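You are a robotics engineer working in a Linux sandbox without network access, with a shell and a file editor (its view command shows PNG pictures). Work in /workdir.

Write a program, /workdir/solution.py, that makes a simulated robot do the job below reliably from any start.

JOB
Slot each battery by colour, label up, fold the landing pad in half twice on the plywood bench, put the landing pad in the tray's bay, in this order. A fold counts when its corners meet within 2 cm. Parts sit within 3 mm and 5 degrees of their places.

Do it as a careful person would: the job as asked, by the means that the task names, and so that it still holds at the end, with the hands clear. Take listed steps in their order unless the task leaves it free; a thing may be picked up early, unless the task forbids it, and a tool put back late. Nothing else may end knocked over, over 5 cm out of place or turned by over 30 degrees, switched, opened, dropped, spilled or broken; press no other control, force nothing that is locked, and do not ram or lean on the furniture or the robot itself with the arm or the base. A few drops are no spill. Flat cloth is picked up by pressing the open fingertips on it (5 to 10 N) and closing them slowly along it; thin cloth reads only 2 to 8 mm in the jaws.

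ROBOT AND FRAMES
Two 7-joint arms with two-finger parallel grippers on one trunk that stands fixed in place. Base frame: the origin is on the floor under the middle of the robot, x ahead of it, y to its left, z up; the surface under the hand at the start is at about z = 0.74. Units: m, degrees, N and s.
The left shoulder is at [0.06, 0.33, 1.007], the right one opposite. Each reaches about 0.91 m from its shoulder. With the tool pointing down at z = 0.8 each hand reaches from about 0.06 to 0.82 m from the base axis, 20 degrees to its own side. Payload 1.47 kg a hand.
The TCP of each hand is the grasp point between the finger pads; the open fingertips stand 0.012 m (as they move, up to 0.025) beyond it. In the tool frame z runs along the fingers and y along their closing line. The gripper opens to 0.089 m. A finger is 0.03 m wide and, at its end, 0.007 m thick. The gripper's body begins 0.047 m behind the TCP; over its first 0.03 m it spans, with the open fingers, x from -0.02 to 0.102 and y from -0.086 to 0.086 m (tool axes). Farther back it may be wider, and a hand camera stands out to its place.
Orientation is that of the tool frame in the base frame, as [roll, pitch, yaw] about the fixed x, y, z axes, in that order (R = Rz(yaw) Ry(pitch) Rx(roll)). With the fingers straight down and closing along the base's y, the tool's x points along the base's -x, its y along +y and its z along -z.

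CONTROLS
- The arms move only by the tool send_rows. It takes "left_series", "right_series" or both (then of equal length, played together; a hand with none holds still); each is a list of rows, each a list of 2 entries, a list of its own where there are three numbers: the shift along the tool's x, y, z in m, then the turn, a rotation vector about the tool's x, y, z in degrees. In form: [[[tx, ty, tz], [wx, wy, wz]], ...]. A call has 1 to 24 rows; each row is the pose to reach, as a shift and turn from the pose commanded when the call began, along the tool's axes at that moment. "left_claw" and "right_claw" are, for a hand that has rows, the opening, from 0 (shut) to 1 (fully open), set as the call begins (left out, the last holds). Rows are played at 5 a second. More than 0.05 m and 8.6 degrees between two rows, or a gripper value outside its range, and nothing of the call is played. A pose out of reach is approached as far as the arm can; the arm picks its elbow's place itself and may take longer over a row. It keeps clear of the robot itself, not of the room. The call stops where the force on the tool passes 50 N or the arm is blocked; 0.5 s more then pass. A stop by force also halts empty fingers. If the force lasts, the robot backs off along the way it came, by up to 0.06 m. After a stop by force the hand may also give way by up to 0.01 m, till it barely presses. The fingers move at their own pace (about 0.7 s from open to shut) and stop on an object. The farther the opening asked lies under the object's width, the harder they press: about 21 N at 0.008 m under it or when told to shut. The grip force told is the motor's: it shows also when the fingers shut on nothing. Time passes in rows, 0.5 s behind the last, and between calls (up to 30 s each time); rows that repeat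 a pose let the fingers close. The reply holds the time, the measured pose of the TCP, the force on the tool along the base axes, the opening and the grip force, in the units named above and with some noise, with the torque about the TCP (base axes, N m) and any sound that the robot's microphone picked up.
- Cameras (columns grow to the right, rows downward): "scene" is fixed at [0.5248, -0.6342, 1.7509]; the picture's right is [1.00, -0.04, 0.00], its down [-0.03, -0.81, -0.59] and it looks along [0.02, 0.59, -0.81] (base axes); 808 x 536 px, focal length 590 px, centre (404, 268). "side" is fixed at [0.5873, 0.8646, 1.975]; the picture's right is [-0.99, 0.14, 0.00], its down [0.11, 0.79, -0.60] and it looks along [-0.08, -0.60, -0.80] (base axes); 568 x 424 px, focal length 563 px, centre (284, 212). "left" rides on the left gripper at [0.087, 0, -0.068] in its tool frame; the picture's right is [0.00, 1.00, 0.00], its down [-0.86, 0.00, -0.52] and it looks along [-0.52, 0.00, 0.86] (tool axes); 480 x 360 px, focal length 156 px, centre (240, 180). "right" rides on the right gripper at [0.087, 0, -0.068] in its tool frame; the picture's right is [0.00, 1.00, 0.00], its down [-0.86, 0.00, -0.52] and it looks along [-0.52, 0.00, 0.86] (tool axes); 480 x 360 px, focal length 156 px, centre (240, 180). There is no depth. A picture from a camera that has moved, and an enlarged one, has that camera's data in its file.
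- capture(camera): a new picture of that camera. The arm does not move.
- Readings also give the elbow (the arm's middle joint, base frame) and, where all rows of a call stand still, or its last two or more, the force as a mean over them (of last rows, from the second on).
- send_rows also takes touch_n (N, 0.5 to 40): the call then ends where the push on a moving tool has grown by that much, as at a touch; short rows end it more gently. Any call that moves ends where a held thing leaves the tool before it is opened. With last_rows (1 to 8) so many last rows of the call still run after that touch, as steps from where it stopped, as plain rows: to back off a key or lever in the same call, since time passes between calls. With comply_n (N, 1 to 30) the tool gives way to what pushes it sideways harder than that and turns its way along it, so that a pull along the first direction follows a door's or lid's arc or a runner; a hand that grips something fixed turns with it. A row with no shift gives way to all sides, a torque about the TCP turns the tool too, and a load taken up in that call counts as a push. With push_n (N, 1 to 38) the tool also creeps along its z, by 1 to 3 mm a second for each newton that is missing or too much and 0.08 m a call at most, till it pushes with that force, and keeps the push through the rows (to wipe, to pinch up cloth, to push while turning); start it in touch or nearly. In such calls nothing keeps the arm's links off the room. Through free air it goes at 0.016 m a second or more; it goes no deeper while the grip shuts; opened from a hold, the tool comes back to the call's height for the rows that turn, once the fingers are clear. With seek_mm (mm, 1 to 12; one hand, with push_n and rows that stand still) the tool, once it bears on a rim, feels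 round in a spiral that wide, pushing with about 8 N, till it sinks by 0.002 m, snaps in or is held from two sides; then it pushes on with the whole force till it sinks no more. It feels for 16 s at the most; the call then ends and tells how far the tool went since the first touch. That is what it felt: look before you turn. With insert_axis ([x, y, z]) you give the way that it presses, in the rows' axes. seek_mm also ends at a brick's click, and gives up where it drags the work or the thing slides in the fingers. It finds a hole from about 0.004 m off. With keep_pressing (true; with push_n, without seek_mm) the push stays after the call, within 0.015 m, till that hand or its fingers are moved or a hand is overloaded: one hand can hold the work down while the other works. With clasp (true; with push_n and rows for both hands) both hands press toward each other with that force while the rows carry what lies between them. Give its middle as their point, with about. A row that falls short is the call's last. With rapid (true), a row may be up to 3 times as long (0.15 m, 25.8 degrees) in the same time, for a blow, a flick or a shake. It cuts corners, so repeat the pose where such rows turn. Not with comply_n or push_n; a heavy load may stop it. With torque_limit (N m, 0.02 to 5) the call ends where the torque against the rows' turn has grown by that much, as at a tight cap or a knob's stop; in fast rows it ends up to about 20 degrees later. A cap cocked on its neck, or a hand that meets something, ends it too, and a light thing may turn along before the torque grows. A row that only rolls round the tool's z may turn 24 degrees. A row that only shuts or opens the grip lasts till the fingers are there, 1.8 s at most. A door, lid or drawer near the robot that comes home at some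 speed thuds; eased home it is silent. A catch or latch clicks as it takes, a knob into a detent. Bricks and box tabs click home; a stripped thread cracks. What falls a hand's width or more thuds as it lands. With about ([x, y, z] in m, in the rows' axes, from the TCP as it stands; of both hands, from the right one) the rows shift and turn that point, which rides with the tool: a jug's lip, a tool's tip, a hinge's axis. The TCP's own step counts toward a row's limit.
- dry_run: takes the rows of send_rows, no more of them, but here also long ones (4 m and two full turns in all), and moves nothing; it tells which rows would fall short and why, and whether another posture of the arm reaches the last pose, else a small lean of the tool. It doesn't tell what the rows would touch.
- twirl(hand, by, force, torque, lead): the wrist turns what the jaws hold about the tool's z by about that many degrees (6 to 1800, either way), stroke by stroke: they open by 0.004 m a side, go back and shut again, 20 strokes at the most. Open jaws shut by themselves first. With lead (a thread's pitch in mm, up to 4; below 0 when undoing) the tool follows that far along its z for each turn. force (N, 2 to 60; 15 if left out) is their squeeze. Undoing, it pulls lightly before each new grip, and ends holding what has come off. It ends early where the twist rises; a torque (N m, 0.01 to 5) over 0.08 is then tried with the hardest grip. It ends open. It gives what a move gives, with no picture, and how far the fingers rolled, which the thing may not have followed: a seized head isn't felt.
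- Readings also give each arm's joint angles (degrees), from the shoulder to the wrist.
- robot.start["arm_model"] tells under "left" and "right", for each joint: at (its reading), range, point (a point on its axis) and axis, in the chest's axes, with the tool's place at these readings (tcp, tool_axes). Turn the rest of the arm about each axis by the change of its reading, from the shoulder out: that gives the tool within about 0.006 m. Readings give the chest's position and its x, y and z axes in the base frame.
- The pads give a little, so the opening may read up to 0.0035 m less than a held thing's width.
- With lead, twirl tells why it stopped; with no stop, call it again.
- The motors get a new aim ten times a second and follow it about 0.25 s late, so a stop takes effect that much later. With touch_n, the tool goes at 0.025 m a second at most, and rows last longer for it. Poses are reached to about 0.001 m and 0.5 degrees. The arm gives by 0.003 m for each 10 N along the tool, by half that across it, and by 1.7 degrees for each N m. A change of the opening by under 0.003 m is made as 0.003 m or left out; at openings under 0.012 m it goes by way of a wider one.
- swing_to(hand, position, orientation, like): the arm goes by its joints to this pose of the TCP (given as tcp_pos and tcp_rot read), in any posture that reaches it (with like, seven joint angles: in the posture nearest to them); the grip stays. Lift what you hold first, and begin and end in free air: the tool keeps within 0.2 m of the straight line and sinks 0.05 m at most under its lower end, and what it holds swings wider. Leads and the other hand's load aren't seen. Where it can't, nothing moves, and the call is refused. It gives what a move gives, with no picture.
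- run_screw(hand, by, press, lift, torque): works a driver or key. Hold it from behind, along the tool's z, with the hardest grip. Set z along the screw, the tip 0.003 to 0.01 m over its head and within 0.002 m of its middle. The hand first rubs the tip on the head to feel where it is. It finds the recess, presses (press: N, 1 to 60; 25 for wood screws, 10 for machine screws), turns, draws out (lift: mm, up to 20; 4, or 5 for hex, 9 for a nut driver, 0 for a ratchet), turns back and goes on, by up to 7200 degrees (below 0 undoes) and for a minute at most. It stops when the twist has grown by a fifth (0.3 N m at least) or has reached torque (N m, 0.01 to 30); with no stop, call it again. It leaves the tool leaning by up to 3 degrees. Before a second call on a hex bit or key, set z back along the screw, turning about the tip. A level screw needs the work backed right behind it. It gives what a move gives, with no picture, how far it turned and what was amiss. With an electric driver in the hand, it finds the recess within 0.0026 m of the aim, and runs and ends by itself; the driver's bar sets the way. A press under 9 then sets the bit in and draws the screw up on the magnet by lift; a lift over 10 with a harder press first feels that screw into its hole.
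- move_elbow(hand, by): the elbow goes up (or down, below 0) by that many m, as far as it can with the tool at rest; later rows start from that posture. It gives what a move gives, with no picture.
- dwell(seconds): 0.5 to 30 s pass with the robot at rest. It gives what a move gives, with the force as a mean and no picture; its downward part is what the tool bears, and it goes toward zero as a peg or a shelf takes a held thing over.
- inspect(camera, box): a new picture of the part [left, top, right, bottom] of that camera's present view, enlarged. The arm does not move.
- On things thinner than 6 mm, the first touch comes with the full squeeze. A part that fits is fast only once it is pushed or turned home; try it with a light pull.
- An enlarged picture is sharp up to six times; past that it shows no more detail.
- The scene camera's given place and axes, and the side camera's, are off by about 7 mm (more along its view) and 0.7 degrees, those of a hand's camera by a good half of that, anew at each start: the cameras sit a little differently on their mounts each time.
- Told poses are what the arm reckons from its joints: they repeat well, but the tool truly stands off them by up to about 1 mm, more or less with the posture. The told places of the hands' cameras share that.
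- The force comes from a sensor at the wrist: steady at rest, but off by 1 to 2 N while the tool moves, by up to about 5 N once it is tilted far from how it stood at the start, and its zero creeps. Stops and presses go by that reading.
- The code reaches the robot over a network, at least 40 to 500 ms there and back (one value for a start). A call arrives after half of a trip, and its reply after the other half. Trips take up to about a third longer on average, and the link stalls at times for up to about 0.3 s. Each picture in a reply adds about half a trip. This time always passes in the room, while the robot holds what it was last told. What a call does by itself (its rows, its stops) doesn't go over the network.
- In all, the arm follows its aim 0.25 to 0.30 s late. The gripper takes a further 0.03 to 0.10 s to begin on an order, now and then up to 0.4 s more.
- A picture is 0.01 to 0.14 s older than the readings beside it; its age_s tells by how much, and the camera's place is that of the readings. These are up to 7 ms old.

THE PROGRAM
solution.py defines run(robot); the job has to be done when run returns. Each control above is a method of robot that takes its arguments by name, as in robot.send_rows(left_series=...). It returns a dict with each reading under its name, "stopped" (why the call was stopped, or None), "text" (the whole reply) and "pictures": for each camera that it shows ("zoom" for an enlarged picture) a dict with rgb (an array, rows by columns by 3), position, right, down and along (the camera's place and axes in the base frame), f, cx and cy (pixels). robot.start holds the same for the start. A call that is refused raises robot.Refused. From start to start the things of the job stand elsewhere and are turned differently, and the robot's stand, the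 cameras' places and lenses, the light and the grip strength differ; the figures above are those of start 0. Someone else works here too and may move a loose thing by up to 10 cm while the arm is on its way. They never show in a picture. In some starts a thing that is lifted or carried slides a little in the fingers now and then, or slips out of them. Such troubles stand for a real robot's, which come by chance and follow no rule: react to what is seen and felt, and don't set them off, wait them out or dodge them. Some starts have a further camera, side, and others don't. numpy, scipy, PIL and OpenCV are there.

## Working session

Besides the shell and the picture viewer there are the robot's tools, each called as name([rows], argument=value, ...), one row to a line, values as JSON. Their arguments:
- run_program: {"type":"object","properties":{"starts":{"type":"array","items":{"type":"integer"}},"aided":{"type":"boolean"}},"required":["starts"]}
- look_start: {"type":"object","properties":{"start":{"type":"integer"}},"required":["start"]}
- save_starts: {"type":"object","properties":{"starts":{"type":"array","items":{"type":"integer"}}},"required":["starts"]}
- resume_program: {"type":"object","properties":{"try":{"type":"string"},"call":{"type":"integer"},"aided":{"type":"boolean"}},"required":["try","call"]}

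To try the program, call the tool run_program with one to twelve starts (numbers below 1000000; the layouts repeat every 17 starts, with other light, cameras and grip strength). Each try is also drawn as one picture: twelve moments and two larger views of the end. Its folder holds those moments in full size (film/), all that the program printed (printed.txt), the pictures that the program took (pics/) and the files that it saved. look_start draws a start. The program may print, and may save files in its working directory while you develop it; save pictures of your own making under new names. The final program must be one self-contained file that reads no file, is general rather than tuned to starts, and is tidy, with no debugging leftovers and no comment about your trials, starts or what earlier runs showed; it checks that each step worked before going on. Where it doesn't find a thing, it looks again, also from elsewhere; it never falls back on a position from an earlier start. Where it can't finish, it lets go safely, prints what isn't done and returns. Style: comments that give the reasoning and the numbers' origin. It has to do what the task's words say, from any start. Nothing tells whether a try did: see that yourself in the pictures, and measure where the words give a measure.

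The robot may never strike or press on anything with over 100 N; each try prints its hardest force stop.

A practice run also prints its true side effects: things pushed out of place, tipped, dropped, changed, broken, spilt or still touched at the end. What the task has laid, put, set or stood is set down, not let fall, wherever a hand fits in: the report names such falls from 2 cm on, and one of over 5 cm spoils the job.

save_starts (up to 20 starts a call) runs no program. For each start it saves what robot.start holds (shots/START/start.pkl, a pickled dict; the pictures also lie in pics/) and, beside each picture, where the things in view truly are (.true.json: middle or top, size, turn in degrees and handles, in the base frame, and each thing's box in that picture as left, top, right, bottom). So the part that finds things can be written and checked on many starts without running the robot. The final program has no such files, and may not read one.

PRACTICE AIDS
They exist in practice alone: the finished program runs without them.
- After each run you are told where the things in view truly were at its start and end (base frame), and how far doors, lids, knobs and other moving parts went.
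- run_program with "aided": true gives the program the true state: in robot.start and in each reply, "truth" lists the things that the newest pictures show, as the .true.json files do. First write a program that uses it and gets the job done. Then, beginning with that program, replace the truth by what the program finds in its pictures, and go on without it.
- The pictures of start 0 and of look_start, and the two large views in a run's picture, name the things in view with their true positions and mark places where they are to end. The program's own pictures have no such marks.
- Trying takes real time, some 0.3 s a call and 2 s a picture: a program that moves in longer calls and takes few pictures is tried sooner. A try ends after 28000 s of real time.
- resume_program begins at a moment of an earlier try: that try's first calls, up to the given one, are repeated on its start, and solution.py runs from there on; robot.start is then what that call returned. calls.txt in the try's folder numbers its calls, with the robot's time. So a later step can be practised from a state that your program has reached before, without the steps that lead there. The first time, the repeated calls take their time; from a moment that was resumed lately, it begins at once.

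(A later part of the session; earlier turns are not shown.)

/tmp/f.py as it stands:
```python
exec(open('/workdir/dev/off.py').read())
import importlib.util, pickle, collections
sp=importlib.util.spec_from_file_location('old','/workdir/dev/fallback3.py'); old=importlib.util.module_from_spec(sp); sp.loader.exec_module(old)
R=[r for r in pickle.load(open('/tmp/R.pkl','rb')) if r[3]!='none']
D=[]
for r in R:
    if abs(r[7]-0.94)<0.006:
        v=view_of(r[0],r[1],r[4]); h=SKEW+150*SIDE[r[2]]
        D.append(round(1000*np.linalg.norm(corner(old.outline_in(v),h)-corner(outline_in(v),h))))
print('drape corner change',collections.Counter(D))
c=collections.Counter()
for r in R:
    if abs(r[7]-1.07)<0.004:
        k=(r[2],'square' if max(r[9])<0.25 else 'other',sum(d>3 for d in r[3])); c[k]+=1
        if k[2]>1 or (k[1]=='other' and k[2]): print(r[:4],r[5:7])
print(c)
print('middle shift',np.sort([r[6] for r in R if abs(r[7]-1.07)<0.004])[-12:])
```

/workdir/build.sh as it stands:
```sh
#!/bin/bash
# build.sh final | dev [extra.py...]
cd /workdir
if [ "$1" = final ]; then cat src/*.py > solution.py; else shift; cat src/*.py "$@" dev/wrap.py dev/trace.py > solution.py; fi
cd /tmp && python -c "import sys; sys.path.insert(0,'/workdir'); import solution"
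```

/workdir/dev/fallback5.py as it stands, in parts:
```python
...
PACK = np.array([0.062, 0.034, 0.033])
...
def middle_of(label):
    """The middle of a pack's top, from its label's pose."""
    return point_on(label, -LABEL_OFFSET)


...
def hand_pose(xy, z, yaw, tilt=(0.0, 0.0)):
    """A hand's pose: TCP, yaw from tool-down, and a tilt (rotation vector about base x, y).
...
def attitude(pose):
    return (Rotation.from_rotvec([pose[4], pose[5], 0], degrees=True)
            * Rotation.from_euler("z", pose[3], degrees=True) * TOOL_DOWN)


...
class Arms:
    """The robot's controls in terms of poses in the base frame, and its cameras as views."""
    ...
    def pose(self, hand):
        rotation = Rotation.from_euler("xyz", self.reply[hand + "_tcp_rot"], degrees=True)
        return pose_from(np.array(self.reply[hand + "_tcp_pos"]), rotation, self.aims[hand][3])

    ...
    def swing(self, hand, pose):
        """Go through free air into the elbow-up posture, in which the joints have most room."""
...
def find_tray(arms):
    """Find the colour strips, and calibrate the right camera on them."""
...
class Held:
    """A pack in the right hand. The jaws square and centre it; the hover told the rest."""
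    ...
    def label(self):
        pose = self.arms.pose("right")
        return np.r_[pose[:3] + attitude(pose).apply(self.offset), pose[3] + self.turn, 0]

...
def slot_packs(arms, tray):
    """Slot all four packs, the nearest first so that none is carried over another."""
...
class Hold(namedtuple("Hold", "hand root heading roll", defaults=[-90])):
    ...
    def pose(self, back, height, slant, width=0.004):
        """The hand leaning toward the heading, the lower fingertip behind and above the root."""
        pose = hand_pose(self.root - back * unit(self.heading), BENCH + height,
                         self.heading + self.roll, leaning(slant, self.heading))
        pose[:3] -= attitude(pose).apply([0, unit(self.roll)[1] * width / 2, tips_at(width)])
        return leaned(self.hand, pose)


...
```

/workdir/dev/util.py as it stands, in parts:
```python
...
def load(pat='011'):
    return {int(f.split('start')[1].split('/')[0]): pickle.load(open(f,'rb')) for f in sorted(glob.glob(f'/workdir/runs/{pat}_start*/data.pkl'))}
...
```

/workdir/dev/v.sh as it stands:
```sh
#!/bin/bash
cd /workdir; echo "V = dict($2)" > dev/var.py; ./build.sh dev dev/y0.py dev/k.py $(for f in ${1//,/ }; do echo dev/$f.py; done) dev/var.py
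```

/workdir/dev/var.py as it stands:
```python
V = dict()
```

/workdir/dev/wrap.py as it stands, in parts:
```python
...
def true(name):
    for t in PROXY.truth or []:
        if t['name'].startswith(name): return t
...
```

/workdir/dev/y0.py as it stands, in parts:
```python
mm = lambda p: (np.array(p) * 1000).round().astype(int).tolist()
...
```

```bash
cd /workdir; cmp solution.py runs/105_start4018/solution.py && echo same; cat runs/105_*/printed.txt | wc -c; python - <<'E'
import numpy as np, itertools
C={312:[[0.635,-0.369,0.745],[0.64,-0.366,0.748],[0.639,-0.371,0.749],[0.639,-0.366,0.745]],
4008:[[0.634,-0.217,0.745],[0.637,-0.217,0.748],[0.636,-0.219,0.749],[0.635,-0.214,0.745]],
4009:[[0.637,-0.317,0.745],[0.64,-0.317,0.747],[0.638,-0.32,0.749],[0.638,-0.316,0.745]],
4010:[[0.638,-0.269,0.746],[0.633,-0.271,0.747],[0.634,-0.273,0.748],[0.636,-0.269,0.745]],
4011:[[0.628,-0.375,0.745],[0.633,-0.37,0.748],[0.631,-0.376,0.75],[0.632,-0.374,0.745]],
4012:[[0.635,-0.267,0.746],[0.634,-0.269,0.747],[0.631,-0.272,0.749],[0.633,-0.266,0.745]],
4013:[[0.634,-0.376,0.745],[0.633,-0.372,0.746],[0.633,-0.378,0.748],[0.644,-0.377,0.745]],
4014:[[0.635,-0.266,0.745],[0.64,-0.264,0.748],[0.637,-0.269,0.749],[0.638,-0.265,0.745]],
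4015:[[0.634,-0.368,0.746],[0.641,-0.367,0.749],[0.636,-0.371,0.749],[0.634,-0.366,0.745]],
4016:[[0.639,-0.364,0.745],[0.644,-0.367,0.747],[0.638,-0.368,0.749],[0.636,-0.366,0.745]],
4017:[[0.633,-0.32,0.746],[0.635,-0.322,0.747],[0.634,-0.325,0.749],[0.632,-0.319,0.745]],
4018:[[0.628,-0.374,0.746],[0.632,-0.375,0.747],[0.63,-0.375,0.749],[0.627,-0.374,0.745]]}
print({k:round(1000*max(np.linalg.norm(np.subtract(a,b)) for a,b in itertools.combinations(v,2))) for k,v in C.items()})
E
cat > /tmp/h.py <<'E'
import glob,os,json,sys,cv2,numpy as np
ims=[]
for d in sorted(glob.glob(f'/workdir/runs/{sys.argv[1]}_start*')):
    calls=[l.split() for l in open(d+'/calls.txt')]
    pics=[f for f in sorted(glob.glob(d+'/pics/*.json')) if not os.path.basename(f).startswith('000')]
    idx=[i for i,c in enumerate(calls) if c[3] in('capture','inspect')]
    assert len(idx)==len(pics),(len(idx),len(pics))
    print('==',d[-9:])
    for j,(i,f) in enumerate(zip(idx,pics)):
        p=json.load(open(f))['position']
        if f.endswith('left.json') and abs(p[2]-1.12)<0.004: break
        if f.endswith('right.json') and abs(p[2]-0.99)<0.003 and j>10:
            print('  ',calls[i][1],' '.join(f"{calls[k][3][0]}{float(calls[k][1])-float(calls[k-1][1]):.1f}" for k in range(i-12,i+1)))
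            im=cv2.imread(f[:-5]+'.png'); im=cv2.resize(im,(320,240)); cv2.putText(im,d.split('start')[-1]+' '+calls[i][1],(3,14),0,0.5,(0,255,255),1); ims.append(im)
while len(ims)%5: ims.append(ims[0]*0)
cv2.imwrite('/tmp/m.png',np.vstack([np.hstack(ims[i:i+5]) for i in range(0,len(ims),5)]))
E
python /tmp/h.py 105
```

```text
same
0
{312: 7, 4008: 6, 4009: 6, 4010: 6, 4011: 8, 4012: 7, 4013: 12, 4014: 6, 4015: 8, 4016: 8, 4017: 7, 4018: 5}
== _start312
   84.4 c0.1 i0.1 s3.5 c0.0 i0.1 s2.0 s2.0 s1.6 s2.0 s1.2 s0.8 s2.6 c0.1
   99.1 s2.6 c0.1 i0.1 s3.2 c0.1 i0.1 s2.3 c0.0 s5.4 c0.0 i0.1 s3.3 c0.1
   114.2 c0.1 i0.1 s3.2 c0.0 i0.1 s1.8 s2.0 s1.9 s1.3 s1.2 s0.8 s2.6 c0.1
   152.0 c0.1 i0.1 s3.3 c0.0 i0.1 s2.6 s2.0 s1.2 s2.2 s1.2 s0.8 s2.0 c0.1
   166.6 s2.0 c0.1 i0.1 s2.6 c0.0 i0.1 s2.4 c0.0 s5.5 c0.1 i0.1 s3.6 c0.1
   181.7 c0.1 i0.1 s3.3 c0.1 i0.1 s2.5 s2.0 s1.0 s2.3 s1.2 s0.8 s1.6 c0.1
   194.5 s1.6 c0.1 i0.1 s2.2 c0.0 i0.1 s2.3 c0.1 s5.2 c0.0 i0.1 s2.6 c0.1
== start4008
   164.5 c0.4 i0.5 s4.9 s3.9 s2.4 s1.9 s4.5 s3.0 s1.4 s1.3 s4.6 s2.9 c0.4
   181.0 s2.9 c0.4 i0.6 s2.7 c0.4 i0.6 s3.1 s2.3 s1.5 s1.6 s1.4 s1.9 c0.4
   198.6 s1.9 c0.4 i0.6 s2.7 c0.4 i0.6 s2.8 c0.4 s5.6 c0.4 i0.6 s3.0 c0.5
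== start4009
== start4010
   114.0 c0.1 i0.2 s3.7 c0.1 i0.2 s2.5 s2.0 s1.1 s1.6 s1.3 s0.8 s2.8 c0.2
   130.2 s2.8 c0.2 i0.2 s3.4 c0.2 i0.1 s2.4 c0.2 s5.6 c0.2 i0.2 s3.6 c0.1
== start4011
   70.5 s1.2 s3.8 c0.1 i0.1 s1.7 c0.0 i0.1 s1.7 s3.2 s1.0 s1.0 s1.2 c0.1
   141.6 s1.3 s0.8 c0.1 i0.1 s1.1 s1.3 s0.8 s1.6 s3.5 s1.0 s1.0 s1.3 c0.1
== start4012
   93.1 c0.2 i0.2 s3.5 c0.2 i0.3 s2.1 s2.1 s1.4 s3.2 s1.3 s0.9 s1.9 c0.2
   107.6 s1.9 c0.2 i0.3 s2.4 c0.2 i0.2 s2.5 c0.2 s5.3 c0.2 i0.3 s2.7 c0.2
   183.8 s2.9 c0.2 i0.3 s5.1 s3.8 s2.2 s1.4 s2.1 s1.4 s0.9 s3.4 s2.6 c0.2
   201.3 c0.2 i0.3 s3.2 c0.2 i0.3 s3.0 s2.1 s1.2 s2.2 s1.4 s0.9 s2.6 c0.1
   219.1 s2.6 c0.1 i0.3 s4.0 c0.2 i0.3 s3.3 c0.2 s5.5 c0.2 i0.3 s3.3 c0.2
== start4013
== start4014
   69.1 s5.7 s1.3 s3.5 c0.1 i0.2 s2.7 s2.1 s2.5 s3.0 s1.3 s0.9 s1.7 c0.1
   83.1 s1.7 c0.1 i0.2 s2.3 c0.2 i0.2 s2.4 c0.1 s5.3 c0.2 i0.2 s2.8 c0.1
   123.3 c0.1 i0.2 s2.0 s2.1 s1.3 s3.9 c0.1 i0.2 s2.8 s1.1 s1.1 s1.3 c0.1
   143.2 s1.1 s1.5 c0.1 i0.2 s1.8 c0.1 i0.2 s1.8 s3.3 s1.0 s1.1 s1.3 c0.1
   155.8 c0.1 i0.2 s1.9 c0.3 i0.2 s1.8 s2.1 s1.1 s1.4 s1.2 s0.9 s1.3 c0.2
   193.7 c0.1 i0.2 s4.4 c0.2 i0.2 s2.7 s2.9 s1.7 s1.4 s1.3 s1.0 s2.7 c0.2
   211.5 s2.7 c0.2 i0.1 s4.2 c0.1 i0.2 s2.6 c0.1 s6.4 c0.1 i0.2 s3.7 c0.1
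   241.6 s5.5 s0.9 c0.1 i0.2 s1.8 c0.2 i0.2 s1.7 s3.5 s1.1 s1.1 s2.2 c0.2
   255.5 c0.2 i0.2 s3.0 c0.1 i0.2 s1.8 s2.1 s1.4 s1.3 s1.2 s0.9 s1.5 c0.2
   269.2 c0.2 i0.2 s2.0 c0.2 i0.2 s1.8 s2.1 s1.1 s1.5 s1.3 s0.9 s2.3 c0.1
== start4015
   75.6 s1.1 s4.3 c0.1 i0.2 s1.7 c0.1 i0.1 s1.8 s3.3 s1.0 s1.2 s1.2 c0.1
   95.1 s1.3 s1.4 c0.1 i0.1 s1.7 c0.1 i0.1 s1.7 s3.6 s1.1 s1.0 s1.2 c0.1
== start4016
   89.2 c0.2 i0.3 s2.0 s2.1 s1.4 s4.1 c0.2 i0.4 s3.1 s1.1 s1.2 s1.3 c0.3
   101.8 s1.3 c0.3 i0.3 s2.0 c0.2 i0.3 s2.0 s2.1 s1.4 s1.6 s1.1 s1.4 c0.2
   116.0 s1.4 c0.2 i0.3 s2.0 c0.2 i0.3 s2.6 c0.2 s5.5 c0.3 i0.3 s2.3 c0.2
== start4017
== start4018
   74.2 s5.9 s1.3 s3.4 c0.2 i0.4 s2.7 s2.1 s1.4 s1.7 s1.4 s1.0 s2.2 c0.4
   90.3 s2.2 c0.4 i0.3 s3.0 c0.2 i0.4 s2.6 c0.2 s5.6 c0.2 i0.3 s3.0 c0.3
   116.7 s1.1 s4.1 c0.3 i0.3 s2.0 c0.2 i0.4 s1.9 s3.4 s1.2 s1.2 s2.2 c0.2
```

View /tmp/m.png

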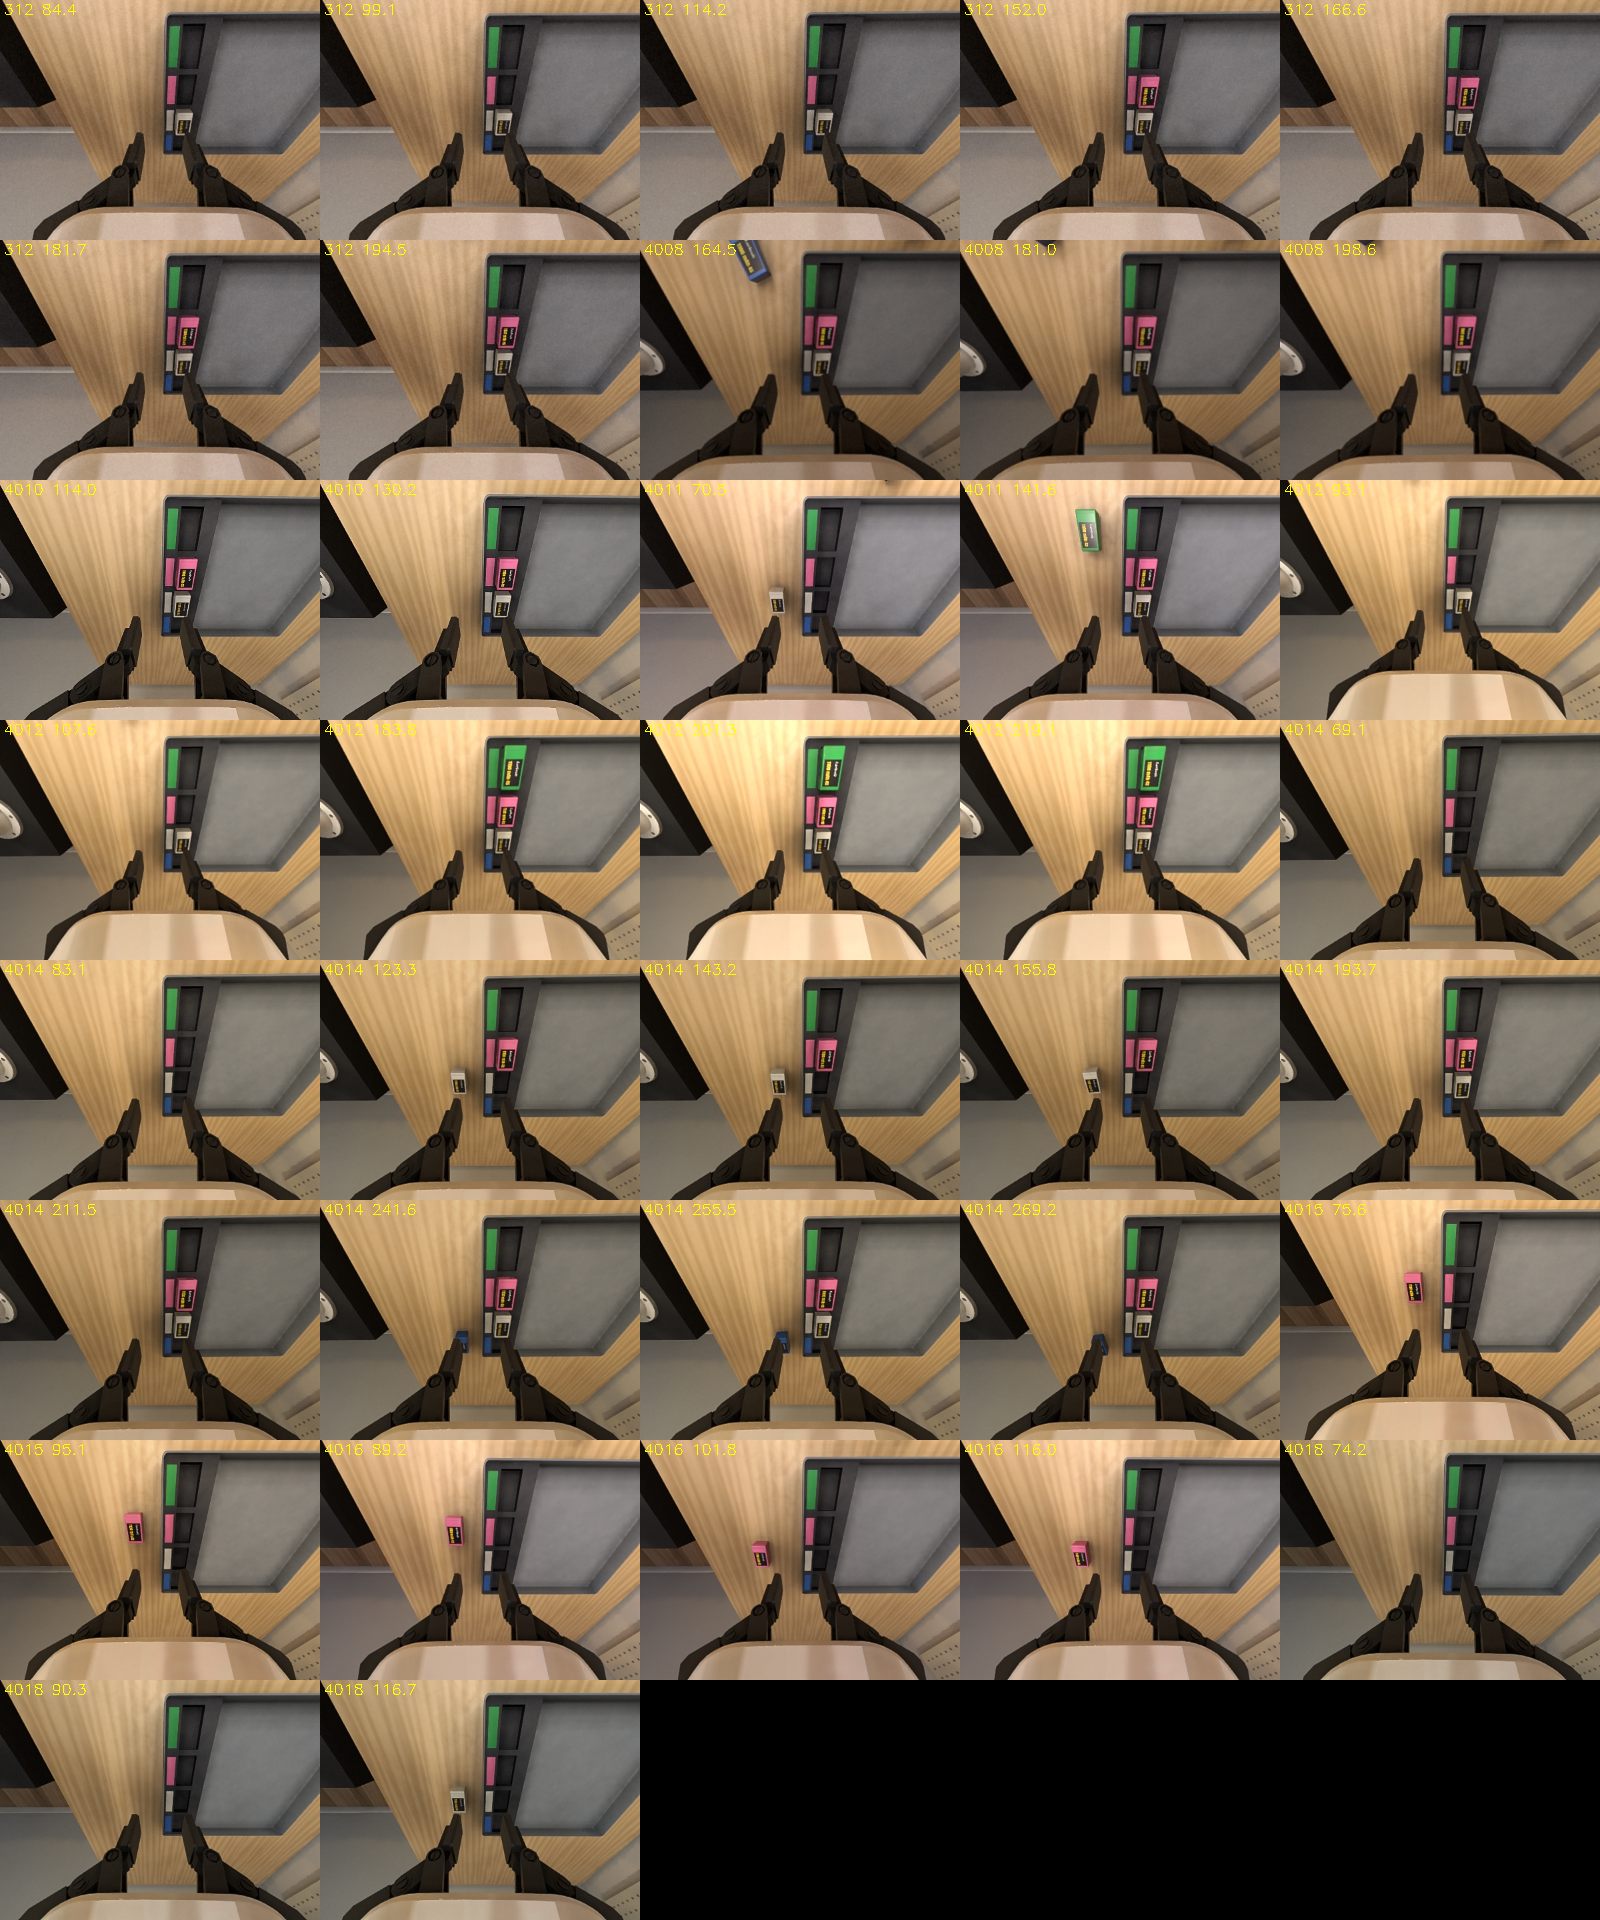

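```bash
cd /workdir && cat > dev/po.py <<'E'
def pstate(slot):
    t = true(('green', 'pink', 'white', 'blue')[slot]); return t and (mm(t['centre']), t['yaw'], t.get('tilt'))
_so = slot_one
def slot_one(arms, tray, slot, labels):
    global SLOT
    SLOT = slot; r = _so(arms, tray, slot, labels); log('@@ try', slot, r); return r
_hl = Held.look
def _hl2(self):
    r = _hl(self); t = true(('green', 'pink', 'white', 'blue')[SLOT]); p = self.arms.pose('right')
    log('@@ held', r is not None, t and (mm(attitude(p).inv().apply(middle_of(self.label()) - (0, 0, PACK[2] / 2) - t['centre'])), t.get('tilt'))); return r
Held.look = _hl2
_tk = take
def take(arms, grip):
    r = _tk(arms, grip)
    if not r: log('@@ miss', mm(grip.pose[:2]))
    return r
_lc = look_closely
def look_closely(arms, tray, slot, label):
    r = _lc(arms, tray, slot, label); log('@@ lc', r is not None, mm(label[:2]), pstate(slot)); return r
def DEV(robot):
    arms = Arms(robot)
    arms.swing("left", hand_pose((0.36, 0.45), 1.0, 90))
    slot_packs(arms, find_tray(arms))
E
dev/v.sh po ""
```

```text
(no output)
```

run_program(starts=[312,4008,4010,4011,4012,4014,4015,4016,4018], aided=true)

```text
start 312: the program ran to its end; ended at 208 s after 177 calls; force stops 0; side effects: none; picture: runs/106_start312/film.png
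truly, at the start (base frame, m): green flight pack middle [0.635, -0.203, 0.756], turned -100.0 degrees; pink flight pack middle [0.571, -0.061, 0.756], turned -113.0 degrees; white flight pack middle [0.563, -0.204, 0.756], turned -72.0 degrees; blue flight pack middle [0.666, -0.069, 0.756], turned -88.0 degrees; landing pad middle [0.719, 0.181, 0.741], its own corners [[0.604, 0.38, 0.741], [0.525, 0.063, 0.741], [0.847, -0.012, 0.741], [0.782, 0.19, 0.741]], 89% lying open; plywood bench top [0.625, -0.325, 0.74], turned -90.0 degrees; tray's bay top [0.714, -0.45, 0.744], turned -90.0 degrees; grey field tray middle [0.67, -0.45, 0.758], turned -90.0 degrees
truly, at the end (base frame, m): green flight pack middle [0.538, -0.339, 0.772], turned -90.0 degrees; pink flight pack middle [0.537, -0.413, 0.772], turned -90.0 degrees; white flight pack middle [0.537, -0.487, 0.772], turned -90.0 degrees; blue flight pack middle [0.538, -0.561, 0.772], turned -90.0 degrees; landing pad middle [0.719, 0.181, 0.741], its own corners [[0.604, 0.38, 0.741], [0.525, 0.063, 0.741], [0.847, -0.012, 0.741], [0.782, 0.19, 0.741]], 89% lying open; plywood bench top [0.625, -0.325, 0.74], turned -90.0 degrees; tray's bay top [0.714, -0.45, 0.744], turned -90.0 degrees; grey field tray middle [0.67, -0.45, 0.758], turned -90.0 degrees; white lead middle [0.6, 0.535, 0.742]; yellow lead middle [0.6, 0.68, 0.742]; white plug middle [0.698, 0.495, 0.746], turned -90.0 degrees; white plug middle [0.698, 0.575, 0.746], turned -90.0 degrees

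start 4008: the program ran to its end; ended at 225 s after 126 calls; force stops 0; side effects: none; picture: runs/106_start4008/film.png
truly, at the start (base frame, m): green flight pack middle [0.672, -0.087, 0.756], turned -95.0 degrees; pink flight pack middle [0.522, 0.023, 0.756], turned -79.0 degrees; white flight pack middle [0.521, -0.073, 0.756], turned -81.0 degrees; blue flight pack middle [0.639, 0.076, 0.756], turned -69.0 degrees; landing pad middle [0.696, 0.274, 0.741], its own corners [[0.552, 0.453, 0.741], [0.522, 0.127, 0.741], [0.851, 0.102, 0.741], [0.756, 0.292, 0.741]], 88% lying open; plywood bench top [0.625, -0.175, 0.74], turned -90.0 degrees; tray's bay top [0.714, -0.3, 0.744], turned -90.0 degrees; grey field tray middle [0.67, -0.3, 0.758], turned -90.0 degrees
truly, at the end (base frame, m): green flight pack middle [0.537, -0.189, 0.772], turned -90.0 degrees; pink flight pack middle [0.538, -0.263, 0.772], turned -90.0 degrees; white flight pack middle [0.538, -0.337, 0.772], turned -90.0 degrees; blue flight pack middle [0.538, -0.412, 0.772], turned -90.0 degrees; landing pad middle [0.696, 0.274, 0.741], its own corners [[0.552, 0.453, 0.741], [0.522, 0.127, 0.741], [0.851, 0.102, 0.741], [0.756, 0.292, 0.741]], 88% lying open; plywood bench top [0.625, -0.175, 0.74], turned -90.0 degrees; tray's bay top [0.714, -0.3, 0.744], turned -90.0 degrees; grey field tray middle [0.67, -0.3, 0.758], turned -90.0 degrees; white lead middle [0.6, 0.685, 0.742]

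start 4010: the program ran to its end; ended at 292 s after 213 calls; force stops 0; side effects: none; picture: runs/106_start4010/film.png
truly, at the start (base frame, m): green flight pack middle [0.665, -0.072, 0.756], turned -89.0 degrees; pink flight pack middle [0.526, -0.024, 0.756], turned -81.0 degrees; white flight pack middle [0.575, -0.107, 0.756], turned -106.0 degrees; blue flight pack middle [0.635, 0.04, 0.756], turned -105.0 degrees; landing pad middle [0.697, 0.306, 0.741], its own corners [[0.537, 0.472, 0.741], [0.536, 0.145, 0.741], [0.866, 0.149, 0.741], [0.755, 0.33, 0.741]], 88% lying open; plywood bench top [0.625, -0.225, 0.74], turned -90.0 degrees; tray's bay top [0.714, -0.35, 0.744], turned -90.0 degrees; grey field tray middle [0.67, -0.35, 0.758], turned -90.0 degrees
truly, at the end (base frame, m): green flight pack middle [0.537, -0.239, 0.772], turned -90.0 degrees; pink flight pack middle [0.537, -0.313, 0.772], turned -90.0 degrees; white flight pack middle [0.537, -0.388, 0.772], turned -90.0 degrees; blue flight pack middle [0.538, -0.462, 0.772], turned -90.0 degrees; landing pad middle [0.697, 0.306, 0.741], its own corners [[0.537, 0.472, 0.741], [0.536, 0.145, 0.741], [0.866, 0.149, 0.741], [0.755, 0.33, 0.741]], 88% lying open; plywood bench top [0.625, -0.225, 0.74], turned -90.0 degrees; tray's bay top [0.714, -0.35, 0.744], turned -90.0 degrees; grey field tray middle [0.67, -0.35, 0.758], turned -90.0 degrees; white lead middle [0.6, 0.635, 0.742]; white plug middle [0.698, 0.595, 0.746], turned -90.0 degrees

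start 4011: the program ran to its end; ended at 142 s after 115 calls; force stops 0; side effects: none; picture: runs/106_start4011/film.png
truly, at the start (base frame, m): green flight pack middle [0.624, -0.235, 0.756], turned -59.0 degrees; pink flight pack middle [0.532, -0.066, 0.756], turned -104.0 degrees; white flight pack middle [0.52, -0.178, 0.756], turned -109.0 degrees; blue flight pack middle [0.669, -0.097, 0.756], turned -101.0 degrees; landing pad middle [0.601, 0.171, 0.741], its own corners [[0.435, 0.331, 0.741], [0.447, 0.003, 0.741], [0.777, 0.021, 0.741], [0.658, 0.197, 0.741]], 88% lying open; plywood bench top [0.625, -0.325, 0.74], turned -90.0 degrees; tray's bay top [0.714, -0.45, 0.744], turned -90.0 degrees; grey field tray middle [0.67, -0.45, 0.758], turned -90.0 degrees
truly, at the end (base frame, m): green flight pack middle [0.536, -0.34, 0.772], turned -90.0 degrees; pink flight pack middle [0.537, -0.413, 0.772], turned -90.0 degrees; white flight pack middle [0.537, -0.488, 0.772], turned -90.0 degrees; blue flight pack middle [0.538, -0.562, 0.772], turned -90.0 degrees; landing pad middle [0.601, 0.171, 0.741], its own corners [[0.435, 0.331, 0.741], [0.447, 0.003, 0.741], [0.777, 0.021, 0.741], [0.658, 0.197, 0.741]], 88% lying open; plywood bench top [0.625, -0.325, 0.74], turned -90.0 degrees; tray's bay top [0.714, -0.45, 0.744], turned -90.0 degrees; grey field tray middle [0.67, -0.45, 0.758], turned -90.0 degrees; white lead middle [0.6, 0.535, 0.742]; yellow lead middle [0.6, 0.68, 0.742]

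start 4012: the program ran to its end; ended at 278 s after 213 calls; force stops 0; side effects: none; picture: runs/106_start4012/film.png
truly, at the start (base frame, m): green flight pack middle [0.62, -0.113, 0.756], turned -98.0 degrees; pink flight pack middle [0.568, -0.027, 0.756], turned -95.0 degrees; white flight pack middle [0.541, -0.11, 0.756], turned -74.0 degrees; blue flight pack middle [0.662, 0.009, 0.756], turned -113.0 degrees; landing pad middle [0.728, 0.26, 0.741], its own corners [[0.603, 0.454, 0.741], [0.539, 0.133, 0.741], [0.864, 0.073, 0.741], [0.789, 0.272, 0.741]], 88% lying open; plywood bench top [0.625, -0.225, 0.74], turned -90.0 degrees; tray's bay top [0.714, -0.35, 0.744], turned -90.0 degrees; grey field tray middle [0.67, -0.35, 0.758], turned -90.0 degrees
truly, at the end (base frame, m): green flight pack middle [0.538, -0.24, 0.772], turned -90.0 degrees; pink flight pack middle [0.538, -0.314, 0.772], turned -90.0 degrees; white flight pack middle [0.538, -0.388, 0.772], turned -90.0 degrees; blue flight pack middle [0.538, -0.462, 0.772], turned -90.0 degrees; landing pad middle [0.728, 0.26, 0.741], its own corners [[0.603, 0.454, 0.741], [0.539, 0.133, 0.741], [0.864, 0.073, 0.741], [0.789, 0.272, 0.741]], 88% lying open; plywood bench top [0.625, -0.225, 0.74], turned -90.0 degrees; tray's bay top [0.714, -0.35, 0.744], turned -90.0 degrees; grey field tray middle [0.67, -0.35, 0.758], turned -90.0 degrees; white lead middle [0.6, 0.635, 0.742]; white plug middle [0.698, 0.595, 0.746], turned -90.0 degrees

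start 4014: the program ran to its end; ended at 148 s after 110 calls; force stops 0; side effects: none; picture: runs/106_start4014/film.png
truly, at the start (base frame, m): green flight pack middle [0.625, -0.108, 0.756], turned -74.0 degrees; pink flight pack middle [0.543, 0.014, 0.756], turned -91.0 degrees; white flight pack middle [0.549, -0.097, 0.756], turned -73.0 degrees; blue flight pack middle [0.615, 0.042, 0.756], turned -106.0 degrees; landing pad middle [0.62, 0.303, 0.741], its own corners [[0.458, 0.467, 0.741], [0.461, 0.14, 0.741], [0.791, 0.148, 0.741], [0.677, 0.327, 0.741]], 88% lying open; plywood bench top [0.625, -0.225, 0.74], turned -90.0 degrees; tray's bay top [0.714, -0.35, 0.744], turned -90.0 degrees; grey field tray middle [0.67, -0.35, 0.758], turned -90.0 degrees
truly, at the end (base frame, m): green flight pack middle [0.538, -0.239, 0.772], turned -90.0 degrees; pink flight pack middle [0.538, -0.314, 0.772], turned -90.0 degrees; white flight pack middle [0.538, -0.387, 0.772], turned -90.0 degrees; blue flight pack middle [0.537, -0.462, 0.772], turned -90.0 degrees; landing pad middle [0.62, 0.303, 0.741], its own corners [[0.458, 0.467, 0.741], [0.461, 0.14, 0.741], [0.791, 0.148, 0.741], [0.677, 0.327, 0.741]], 88% lying open; plywood bench top [0.625, -0.225, 0.74], turned -90.0 degrees; tray's bay top [0.714, -0.35, 0.744], turned -90.0 degrees; grey field tray middle [0.67, -0.35, 0.758], turned -90.0 degrees; white lead middle [0.6, 0.635, 0.742]; white plug middle [0.698, 0.595, 0.746], turned -90.0 degrees

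start 4015: the program ran to its end; ended at 140 s after 110 calls; force stops 0; side effects: none; picture: runs/106_start4015/film.png
truly, at the start (base frame, m): green flight pack middle [0.614, -0.195, 0.756], turned -85.0 degrees; pink flight pack middle [0.533, -0.056, 0.757], turned -74.0 degrees; white flight pack middle [0.551, -0.185, 0.756], turned -79.0 degrees; blue flight pack middle [0.621, -0.062, 0.756], turned -89.0 degrees; landing pad middle [0.607, 0.132, 0.741], its own corners [[0.43, 0.278, 0.741], [0.464, -0.048, 0.741], [0.796, -0.003, 0.741], [0.66, 0.16, 0.741]], 89% lying open; plywood bench top [0.625, -0.325, 0.74], turned -90.0 degrees; tray's bay top [0.714, -0.45, 0.744], turned -90.0 degrees; grey field tray middle [0.67, -0.45, 0.758], turned -90.0 degrees
truly, at the end (base frame, m): green flight pack middle [0.538, -0.339, 0.772], turned -90.0 degrees; pink flight pack middle [0.538, -0.413, 0.772], turned -90.0 degrees; white flight pack middle [0.538, -0.487, 0.772], turned -90.0 degrees; blue flight pack middle [0.537, -0.562, 0.772], turned -90.0 degrees; landing pad middle [0.607, 0.132, 0.741], its own corners [[0.43, 0.278, 0.741], [0.465, -0.048, 0.741], [0.796, -0.003, 0.741], [0.66, 0.16, 0.741]], 89% lying open; plywood bench top [0.625, -0.325, 0.74], turned -90.0 degrees; tray's bay top [0.714, -0.45, 0.744], turned -90.0 degrees; grey field tray middle [0.67, -0.45, 0.758], turned -90.0 degrees; white lead middle [0.6, 0.535, 0.742]; yellow lead middle [0.6, 0.68, 0.742]; white plug middle [0.698, 0.495, 0.746], turned -90.0 degrees; white plug middle [0.698, 0.575, 0.746], turned -90.0 degrees

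start 4016: the program ran to its end; ended at 182 s after 129 calls; force stops 0; side effects: none; picture: runs/106_start4016/film.png
truly, at the start (base frame, m): green flight pack middle [0.646, -0.225, 0.756], turned -112.0 degrees; pink flight pack middle [0.568, -0.121, 0.756], turned -112.0 degrees; white flight pack middle [0.572, -0.218, 0.756], turned -120.0 degrees; blue flight pack middle [0.651, -0.054, 0.756], turned -75.0 degrees; landing pad middle [0.671, 0.148, 0.741], its own corners [[0.517, 0.318, 0.741], [0.507, -0.009, 0.741], [0.837, -0.014, 0.741], [0.73, 0.169, 0.741]], 88% lying open; plywood bench top [0.625, -0.325, 0.74], turned -90.0 degrees; tray's bay top [0.714, -0.45, 0.744], turned -90.0 degrees; grey field tray middle [0.67, -0.45, 0.758], turned -90.0 degrees
truly, at the end (base frame, m): green flight pack middle [0.538, -0.338, 0.772], turned -90.0 degrees; pink flight pack middle [0.538, -0.413, 0.772], turned -90.0 degrees; white flight pack middle [0.538, -0.488, 0.772], turned -90.0 degrees; blue flight pack middle [0.537, -0.562, 0.772], turned -90.0 degrees; landing pad middle [0.671, 0.148, 0.741], its own corners [[0.517, 0.318, 0.741], [0.507, -0.009, 0.741], [0.837, -0.014, 0.741], [0.73, 0.169, 0.741]], 88% lying open; plywood bench top [0.625, -0.325, 0.74], turned -90.0 degrees; tray's bay top [0.714, -0.45, 0.744], turned -90.0 degrees; grey field tray middle [0.67, -0.45, 0.758], turned -90.0 degrees; white lead middle [0.6, 0.535, 0.742]; yellow lead middle [0.6, 0.68, 0.742]; white plug middle [0.698, 0.495, 0.746], turned -90.0 degrees; white plug middle [0.698, 0.575, 0.746], turned -90.0 degrees

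start 4018: the program ran to its end; ended at 203 s after 144 calls; force stops 0; side effects: none; picture: runs/106_start4018/film.png
truly, at the start (base frame, m): green flight pack middle [0.635, -0.203, 0.756], turned -100.0 degrees; pink flight pack middle [0.571, -0.061, 0.756], turned -113.0 degrees; white flight pack middle [0.563, -0.204, 0.756], turned -72.0 degrees; blue flight pack middle [0.666, -0.069, 0.756], turned -88.0 degrees; landing pad middle [0.719, 0.181, 0.741], its own corners [[0.604, 0.38, 0.741], [0.525, 0.063, 0.741], [0.847, -0.012, 0.741], [0.782, 0.19, 0.741]], 89% lying open; plywood bench top [0.625, -0.325, 0.74], turned -90.0 degrees; tray's bay top [0.714, -0.45, 0.744], turned -90.0 degrees; grey field tray middle [0.67, -0.45, 0.758], turned -90.0 degrees
truly, at the end (base frame, m): green flight pack middle [0.537, -0.339, 0.772], turned -90.0 degrees; pink flight pack middle [0.537, -0.413, 0.772], turned -90.0 degrees; white flight pack middle [0.538, -0.488, 0.772], turned -90.0 degrees; blue flight pack middle [0.537, -0.562, 0.772], turned -90.0 degrees; landing pad middle [0.719, 0.181, 0.741], its own corners [[0.604, 0.38, 0.741], [0.525, 0.063, 0.741], [0.847, -0.012, 0.741], [0.782, 0.19, 0.741]], 89% lying open; plywood bench top [0.625, -0.325, 0.74], turned -90.0 degrees; tray's bay top [0.714, -0.45, 0.744], turned -90.0 degrees; grey field tray middle [0.67, -0.45, 0.758], turned -90.0 degrees; white lead middle [0.6, 0.535, 0.742]; yellow lead middle [0.6, 0.68, 0.742]; white plug middle [0.698, 0.495, 0.746], turned -90.0 degrees; white plug middle [0.698, 0.575, 0.746], turned -90.0 degrees
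```

```bash
cd /workdir && ./build.sh final && cmp solution.py dev/fallback5.py && echo restored; for d in runs/106_start*; do echo "== $d"; grep -E "@@|held thing|>> bring" $d/log.txt | sed -E 's/^#[0-9]+ ([0-9.]+) .*r: (\[[^]]*\]).*held thing.*/SLIP t=\1 \2/; s/@@ //; s/, /,/g; s/  +/ /g' | cut -c1-70 | tr '\n' '|' | sed -E 's/(try [0-9] (True|False))\|/\1\n/g' | grep -v "try . True"; done
```

```text
restored
== runs/106_start312
lc True [568,-64] ([571,-61,756],-113.0,0)|SLIP t=85.7 [0.431,-0.4113,0.8248]|try 1 False
lc True [634,-206] ([635,-203,756],-100.0,0)|SLIP t=115.6 [0.4378,-0.2002,0.8249]|try 0 False
lc False [438,-205] ([504,-201,756],-93.0,0)|lc True [504,-205] ([504,-201,756],-93.0,0)|try 0 False
lc True [665,-72] ([666,-69,756],-88.0,0)|held True ([4,0,0],0)|held True ([4,0,1],0)|held True ([3,1,0],0)|held True ([4,0,0],0)|try 3 False
== runs/106_start4008
lc True [641,74] ([639,76,756],-69.0,0)| >> bring_nearer [ 0.4107 -0.1488 0.773 291.6268 0. ]|try 3 False
== runs/106_start4010
lc True [527,-28] ([526,-24,756],-81.0,0)|SLIP t=63.9 [0.4316,-0.1029,0.8244]|try 1 False
lc False [432,-109] ([429,-32,756],-89.0,0)|lc True [429,-36] ([429,-32,756],-89.0,0)|try 1 False
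lc True [429,-36] ([429,-32,756],-89.0,0)|SLIP t=92.5 [0.4313,-0.0673,0.8249]|try 1 False
lc True [634,36] ([635,40,756],-105.0,0)|SLIP t=153.8 [0.5698,0.0419,0.8245]|try 3 False
lc False [569,37] ([618,48,756],-84.0,0)|lc True [619,44] ([618,48,756],-84.0,0)|try 3 False
lc True [619,44] ([618,48,756],-84.0,0)|SLIP t=188.9 [0.4373,0.0504,0.8258]|try 3 False
lc False [437,45] ([498,49,756],-88.0,0)|lc True [499,45] ([498,49,756],-88.0,0)|try 3 False
lc True [665,-76] ([665,-72,756],-89.0,0)|SLIP t=247.0 [0.4737,-0.0712,0.8271]|try 0 False
lc False [474,-77] ([537,-72,756],-93.0,0)|lc True [536,-76] ([537,-72,756],-93.0,0)|try 0 False
== runs/106_start4011
== runs/106_start4012
lc True [568,-32] ([568,-27,756],-95.0,0)|SLIP t=96.9 [0.431,-0.3133,0.8245]|try 1 False
lc True [620,-118] ([620,-113,756],-98.0,0)|held True ([1,0,-4],1)|held True ([1,-2,-4],1)|held False ([1,-1,-4],1)|try 0 False
lc True [659,5] ([662,9,756],-113.0,0)|#144 193.4 [bring_nearer] {} l: [0.4124,-0.1508,0.8253] [-179.8,0.1,-1| >> bring_nearer [ 0.4102 -0.156 0.773 247.2602 0. ]|try 3 False
lc True [410,-156] ([412,-138,756],-113.0,0)|SLIP t=214.0 [0.4324,-0.1543,0.8247]|try 3 False
lc True [432,-160] ([423,-138,756],-100.0,0)|held True ([1,0,0],0)|held True ([1,-1,0],0)|held True ([1,-1,0],0)|held True ([1,-2,0],0)|try 3 False
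== runs/106_start4014
== runs/106_start4015
== runs/106_start4016
lc True [567,-222] ([572,-218,756],-120.0,0)|held False ([-1,0,1],0)|try 2 False
== runs/106_start4018
lc True [665,-74] ([666,-69,756],-88.0,0)|held True ([2,0,-5],1)|held False ([2,0,-5],1)|try 3 False
```

```bash
cd /workdir && for d in runs/106_start*; do echo "== $d"; grep -B1 -A1 "@@ held" $d/log.txt | grep -E "fit|held" | sed -E 's/ +fit ([LS]) \[ *([-0-9.]+) +([-0-9.]+) .*\] ([0-9]+)/\1 \2 \3 n\4/; s/@@ held //; s/, /,/g; s/(\.[0-9])[0-9]+/\1/g' | tr '\n' ' ' | sed 's/ L /\n L /g' | awk '{print}' | cut -c1-80 | tr '\n' '|' ; echo; done
```

```text
== runs/106_start312
L 0.8 1.2 n8 True ([1,1,0],0)| L -0.0 0.6 n8 True ([2,1,0],0) S 0.1 0.0 n15| L 0.5 0.7 n8 True ([2,0,0],0)| L 0.3 0.1 n8 True ([2,1,1],0) S 0.2 -0.2 n15| L 0.9 1.1 n8 True ([2,0,0],0)| L -0.4 0.2 n7 True ([2,0,1],0) S -0.1 -0.2 n9| L 0.3 -0.8 n8 True ([4,0,0],0)| L 0.3 -0.7 n7 True ([4,0,1],0) S -0.0 -0.1 n15| L -0.1 0.0 n7 True ([3,1,0],0) S -0.0 0.1 n15| L 0.1 -0.2 n7 True ([4,0,0],0) S 0.1 -0.1 n15| L 0.5 0.3 n8 True ([2,1,0],0)| L 0.0 0.4 n7 True ([2,0,0],0) S 0.1 -0.0 n15 |
== runs/106_start4008
L -0.8 0.3 n8 True ([3,-1,0],0)| L -0.0 0.1 n8 True ([2,-1,0],0) S -0.8 -0.0 n13| L -1.1 0.7 n7 True ([2,-1,-1],0)| L 0.0 -0.0 n8 True ([2,-1,0],0) S -0.4 0.2 n13| L -0.9 0.7 n8 True ([3,-1,0],0)| L -0.0 0.0 n8 True ([3,-1,1],0) S -0.7 -0.4 n13| L -1.1 0.4 n8 True ([2,-1,0],1)| L -0.2 -0.5 n8 True ([3,-1,1],0) S -0.2 -0.3 n8 |
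== runs/106_start4010
L 0.0 1.1 n6 True ([1,0,0],0)| L -0.1 1.2 n6 True ([1,1,0],0) S -0.4 0.2 n14| L 0.4 0.6 n6 True ([1,1,0],0)| L -0.2 0.4 n6 True ([1,0,0],1) S -0.2 0.0 n14| L 0.1 0.5 n6 True ([2,0,1],0)| L 0.2 1.0 n6 True ([2,1,-1],0) S 0.0 -0.3 n14| L 0.1 1.2 n6 True ([1,0,-1],0)| L 0.0 0.9 n6 True ([1,1,0],0) S -0.0 -0.0 n8 |
== runs/106_start4011
L -1.0 1.2 n8 True ([0,-1,0],0)| L 0.3 1.4 n8 True ([0,-1,-1],0) S 0.2 0.0 n13| L -0.9 0.7 n8 True ([0,-1,0],0)| L -0.0 1.2 n8 True ([0,-1,0],0) S -0.0 0.1 n13| L -1.3 0.1 n8 True ([1,-1,0],0)| L 0.2 -0.1 n8 True ([2,-1,0],0) S 0.3 -0.1 n7| L 0.1 0.0 n8 True ([1,-2,0],0) S 0.1 -0.1 n7| L -0.7 0.1 n8 True ([0,-1,1],0)| L -0.3 0.4 n8 True ([1,-1,-1],0) S -0.0 -0.3 n14 |
== runs/106_start4012
L -0.6 -0.2 n10 True ([1,-1,1],0)| L -0.8 -0.3 n10 True ([1,-1,0],0) S -0.5 -0.0 n15| L 0.6 -0.2 n10 True ([1,-1,1],0) S -0.4 -0.1 n15| L -0.3 0.2 n10 True ([1,-1,0],0) S -0.4 -0.1 n14| L -0.9 0.4 n10 True ([0,-1,0],0)| L -0.0 0.4 n10 True ([0,-1,1],0) S -0.1 -0.5 n15| L -0.0 0.1 n6 True ([1,0,-4],1)| L -1.8 -0.1 n6 True ([1,-2,-4],1) S -0.1 -0.5 n9| L 0.0 3.6 n7 False ([1,-1,-4],1)| L -1.0 0.0 n10 True ([1,-1,0],0)| L -0.2 0.2 n10 True ([1,-1,0],0) S -0.1 -0.0 n9| L -1.0 0.7 n10 True ([1,0,0],0)| L -0.2 0.2 n9 True ([1,-1,0],0) S -0.9 -0.3 n15| L 0.1 -0.6 n9 True ([1,-1,0],0) S -1.0 -0.4 n15| L -0.0 -0.8 n8 True ([1,-2,0],0) S -1.0 -0.5 n15| L -1.0 0.2 n10 True ([1,-1,-1],0)| L 0.1 0.2 n9 True ([0,-1,0],0) S -1.2 -0.6 n15 |
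== runs/106_start4014
L 1.1 1.1 n6 True ([0,1,0],0)| L -0.1 -0.0 n6 True ([0,2,0],0) S -0.0 0.0 n14| L 1.1 0.6 n6 True ([0,1,0],0)| L -0.1 0.2 n6 True ([1,1,0],0) S 0.2 0.1 n14| L 1.1 0.6 n6 True ([1,1,0],0)| L -0.0 -0.5 n6 True ([2,1,0],0) S 0.0 0.0 n13| L 1.2 1.4 n6 True ([0,1,0],0)| L -0.6 0.6 n6 True ([1,1,0],0) S -0.0 0.0 n7 |
== runs/106_start4015
L 1.2 1.0 n10 True ([-1,2,0],1)| L -0.3 0.2 n10 True ([0,1,1],1) S -0.1 -0.1 n14| L 1.1 1.0 n10 True ([-1,2,0],0)| L -0.4 1.1 n10 True ([0,2,0],0) S -0.0 0.3 n14| L 1.2 0.5 n10 True ([0,1,0],0)| L -0.1 0.5 n9 True ([0,1,0],0) S -0.0 -0.1 n8| L 0.5 0.4 n9 True ([0,1,0],0)| L 0.2 -0.1 n9 True ([0,1,0],0) S -0.1 -0.0 n14 |
== runs/106_start4016
L -0.7 0.4 n8 True ([0,-1,1],0)| L -0.0 1.0 n8 True ([0,0,0],0) S 0.3 0.2 n14| L -0.7 1.5 n8 False ([-1,0,1],0)| L -0.7 0.6 n8 True ([1,0,0],0)| L -0.1 1.1 n8 True ([1,-1,-1],0) S 0.4 0.0 n15| L -0.6 1.3 n8 True ([0,0,0],0)| L -0.2 1.3 n8 True ([-1,-1,0],0) S 0.3 0.4 n9| L -0.6 0.5 n8 True ([1,0,0],0)| L -0.2 -0.1 n7 True ([1,-1,0],0) S 0.6 0.1 n14 |
== runs/106_start4018
L -0.3 -0.2 n8 True ([3,-1,1],0)| L -1.4 0.3 n8 True ([3,-1,-1],0) S -0.1 -0.0 n14| L 1.7 0.2 n8 True ([3,-1,0],0) S 0.4 0.0 n15| L -0.2 0.1 n8 True ([3,-1,1],0) S 0.1 -0.0 n14| L -0.1 0.8 n8 True ([1,-1,0],0)| L -0.4 0.0 n8 True ([2,-1,1],0) S 0.0 0.0 n14| L -0.2 0.8 n8 True ([1,-1,0],0)| L -0.1 1.1 n8 True ([1,-1,-1],0) S -0.2 -0.0 n9| L 0.0 -0.0 n8 True ([1,-2,1],0) S -0.3 -0.1 n8| L 0.0 0.9 n5 True ([2,0,-5],1)| L -1.7 0.4 n4 False ([2,0,-5],1)| L -0.1 0.2 n8 True ([3,-1,0],0)| L -0.1 0.3 n7 True ([3,-1,0],0) S 0.3 -0.5 n14 |
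```

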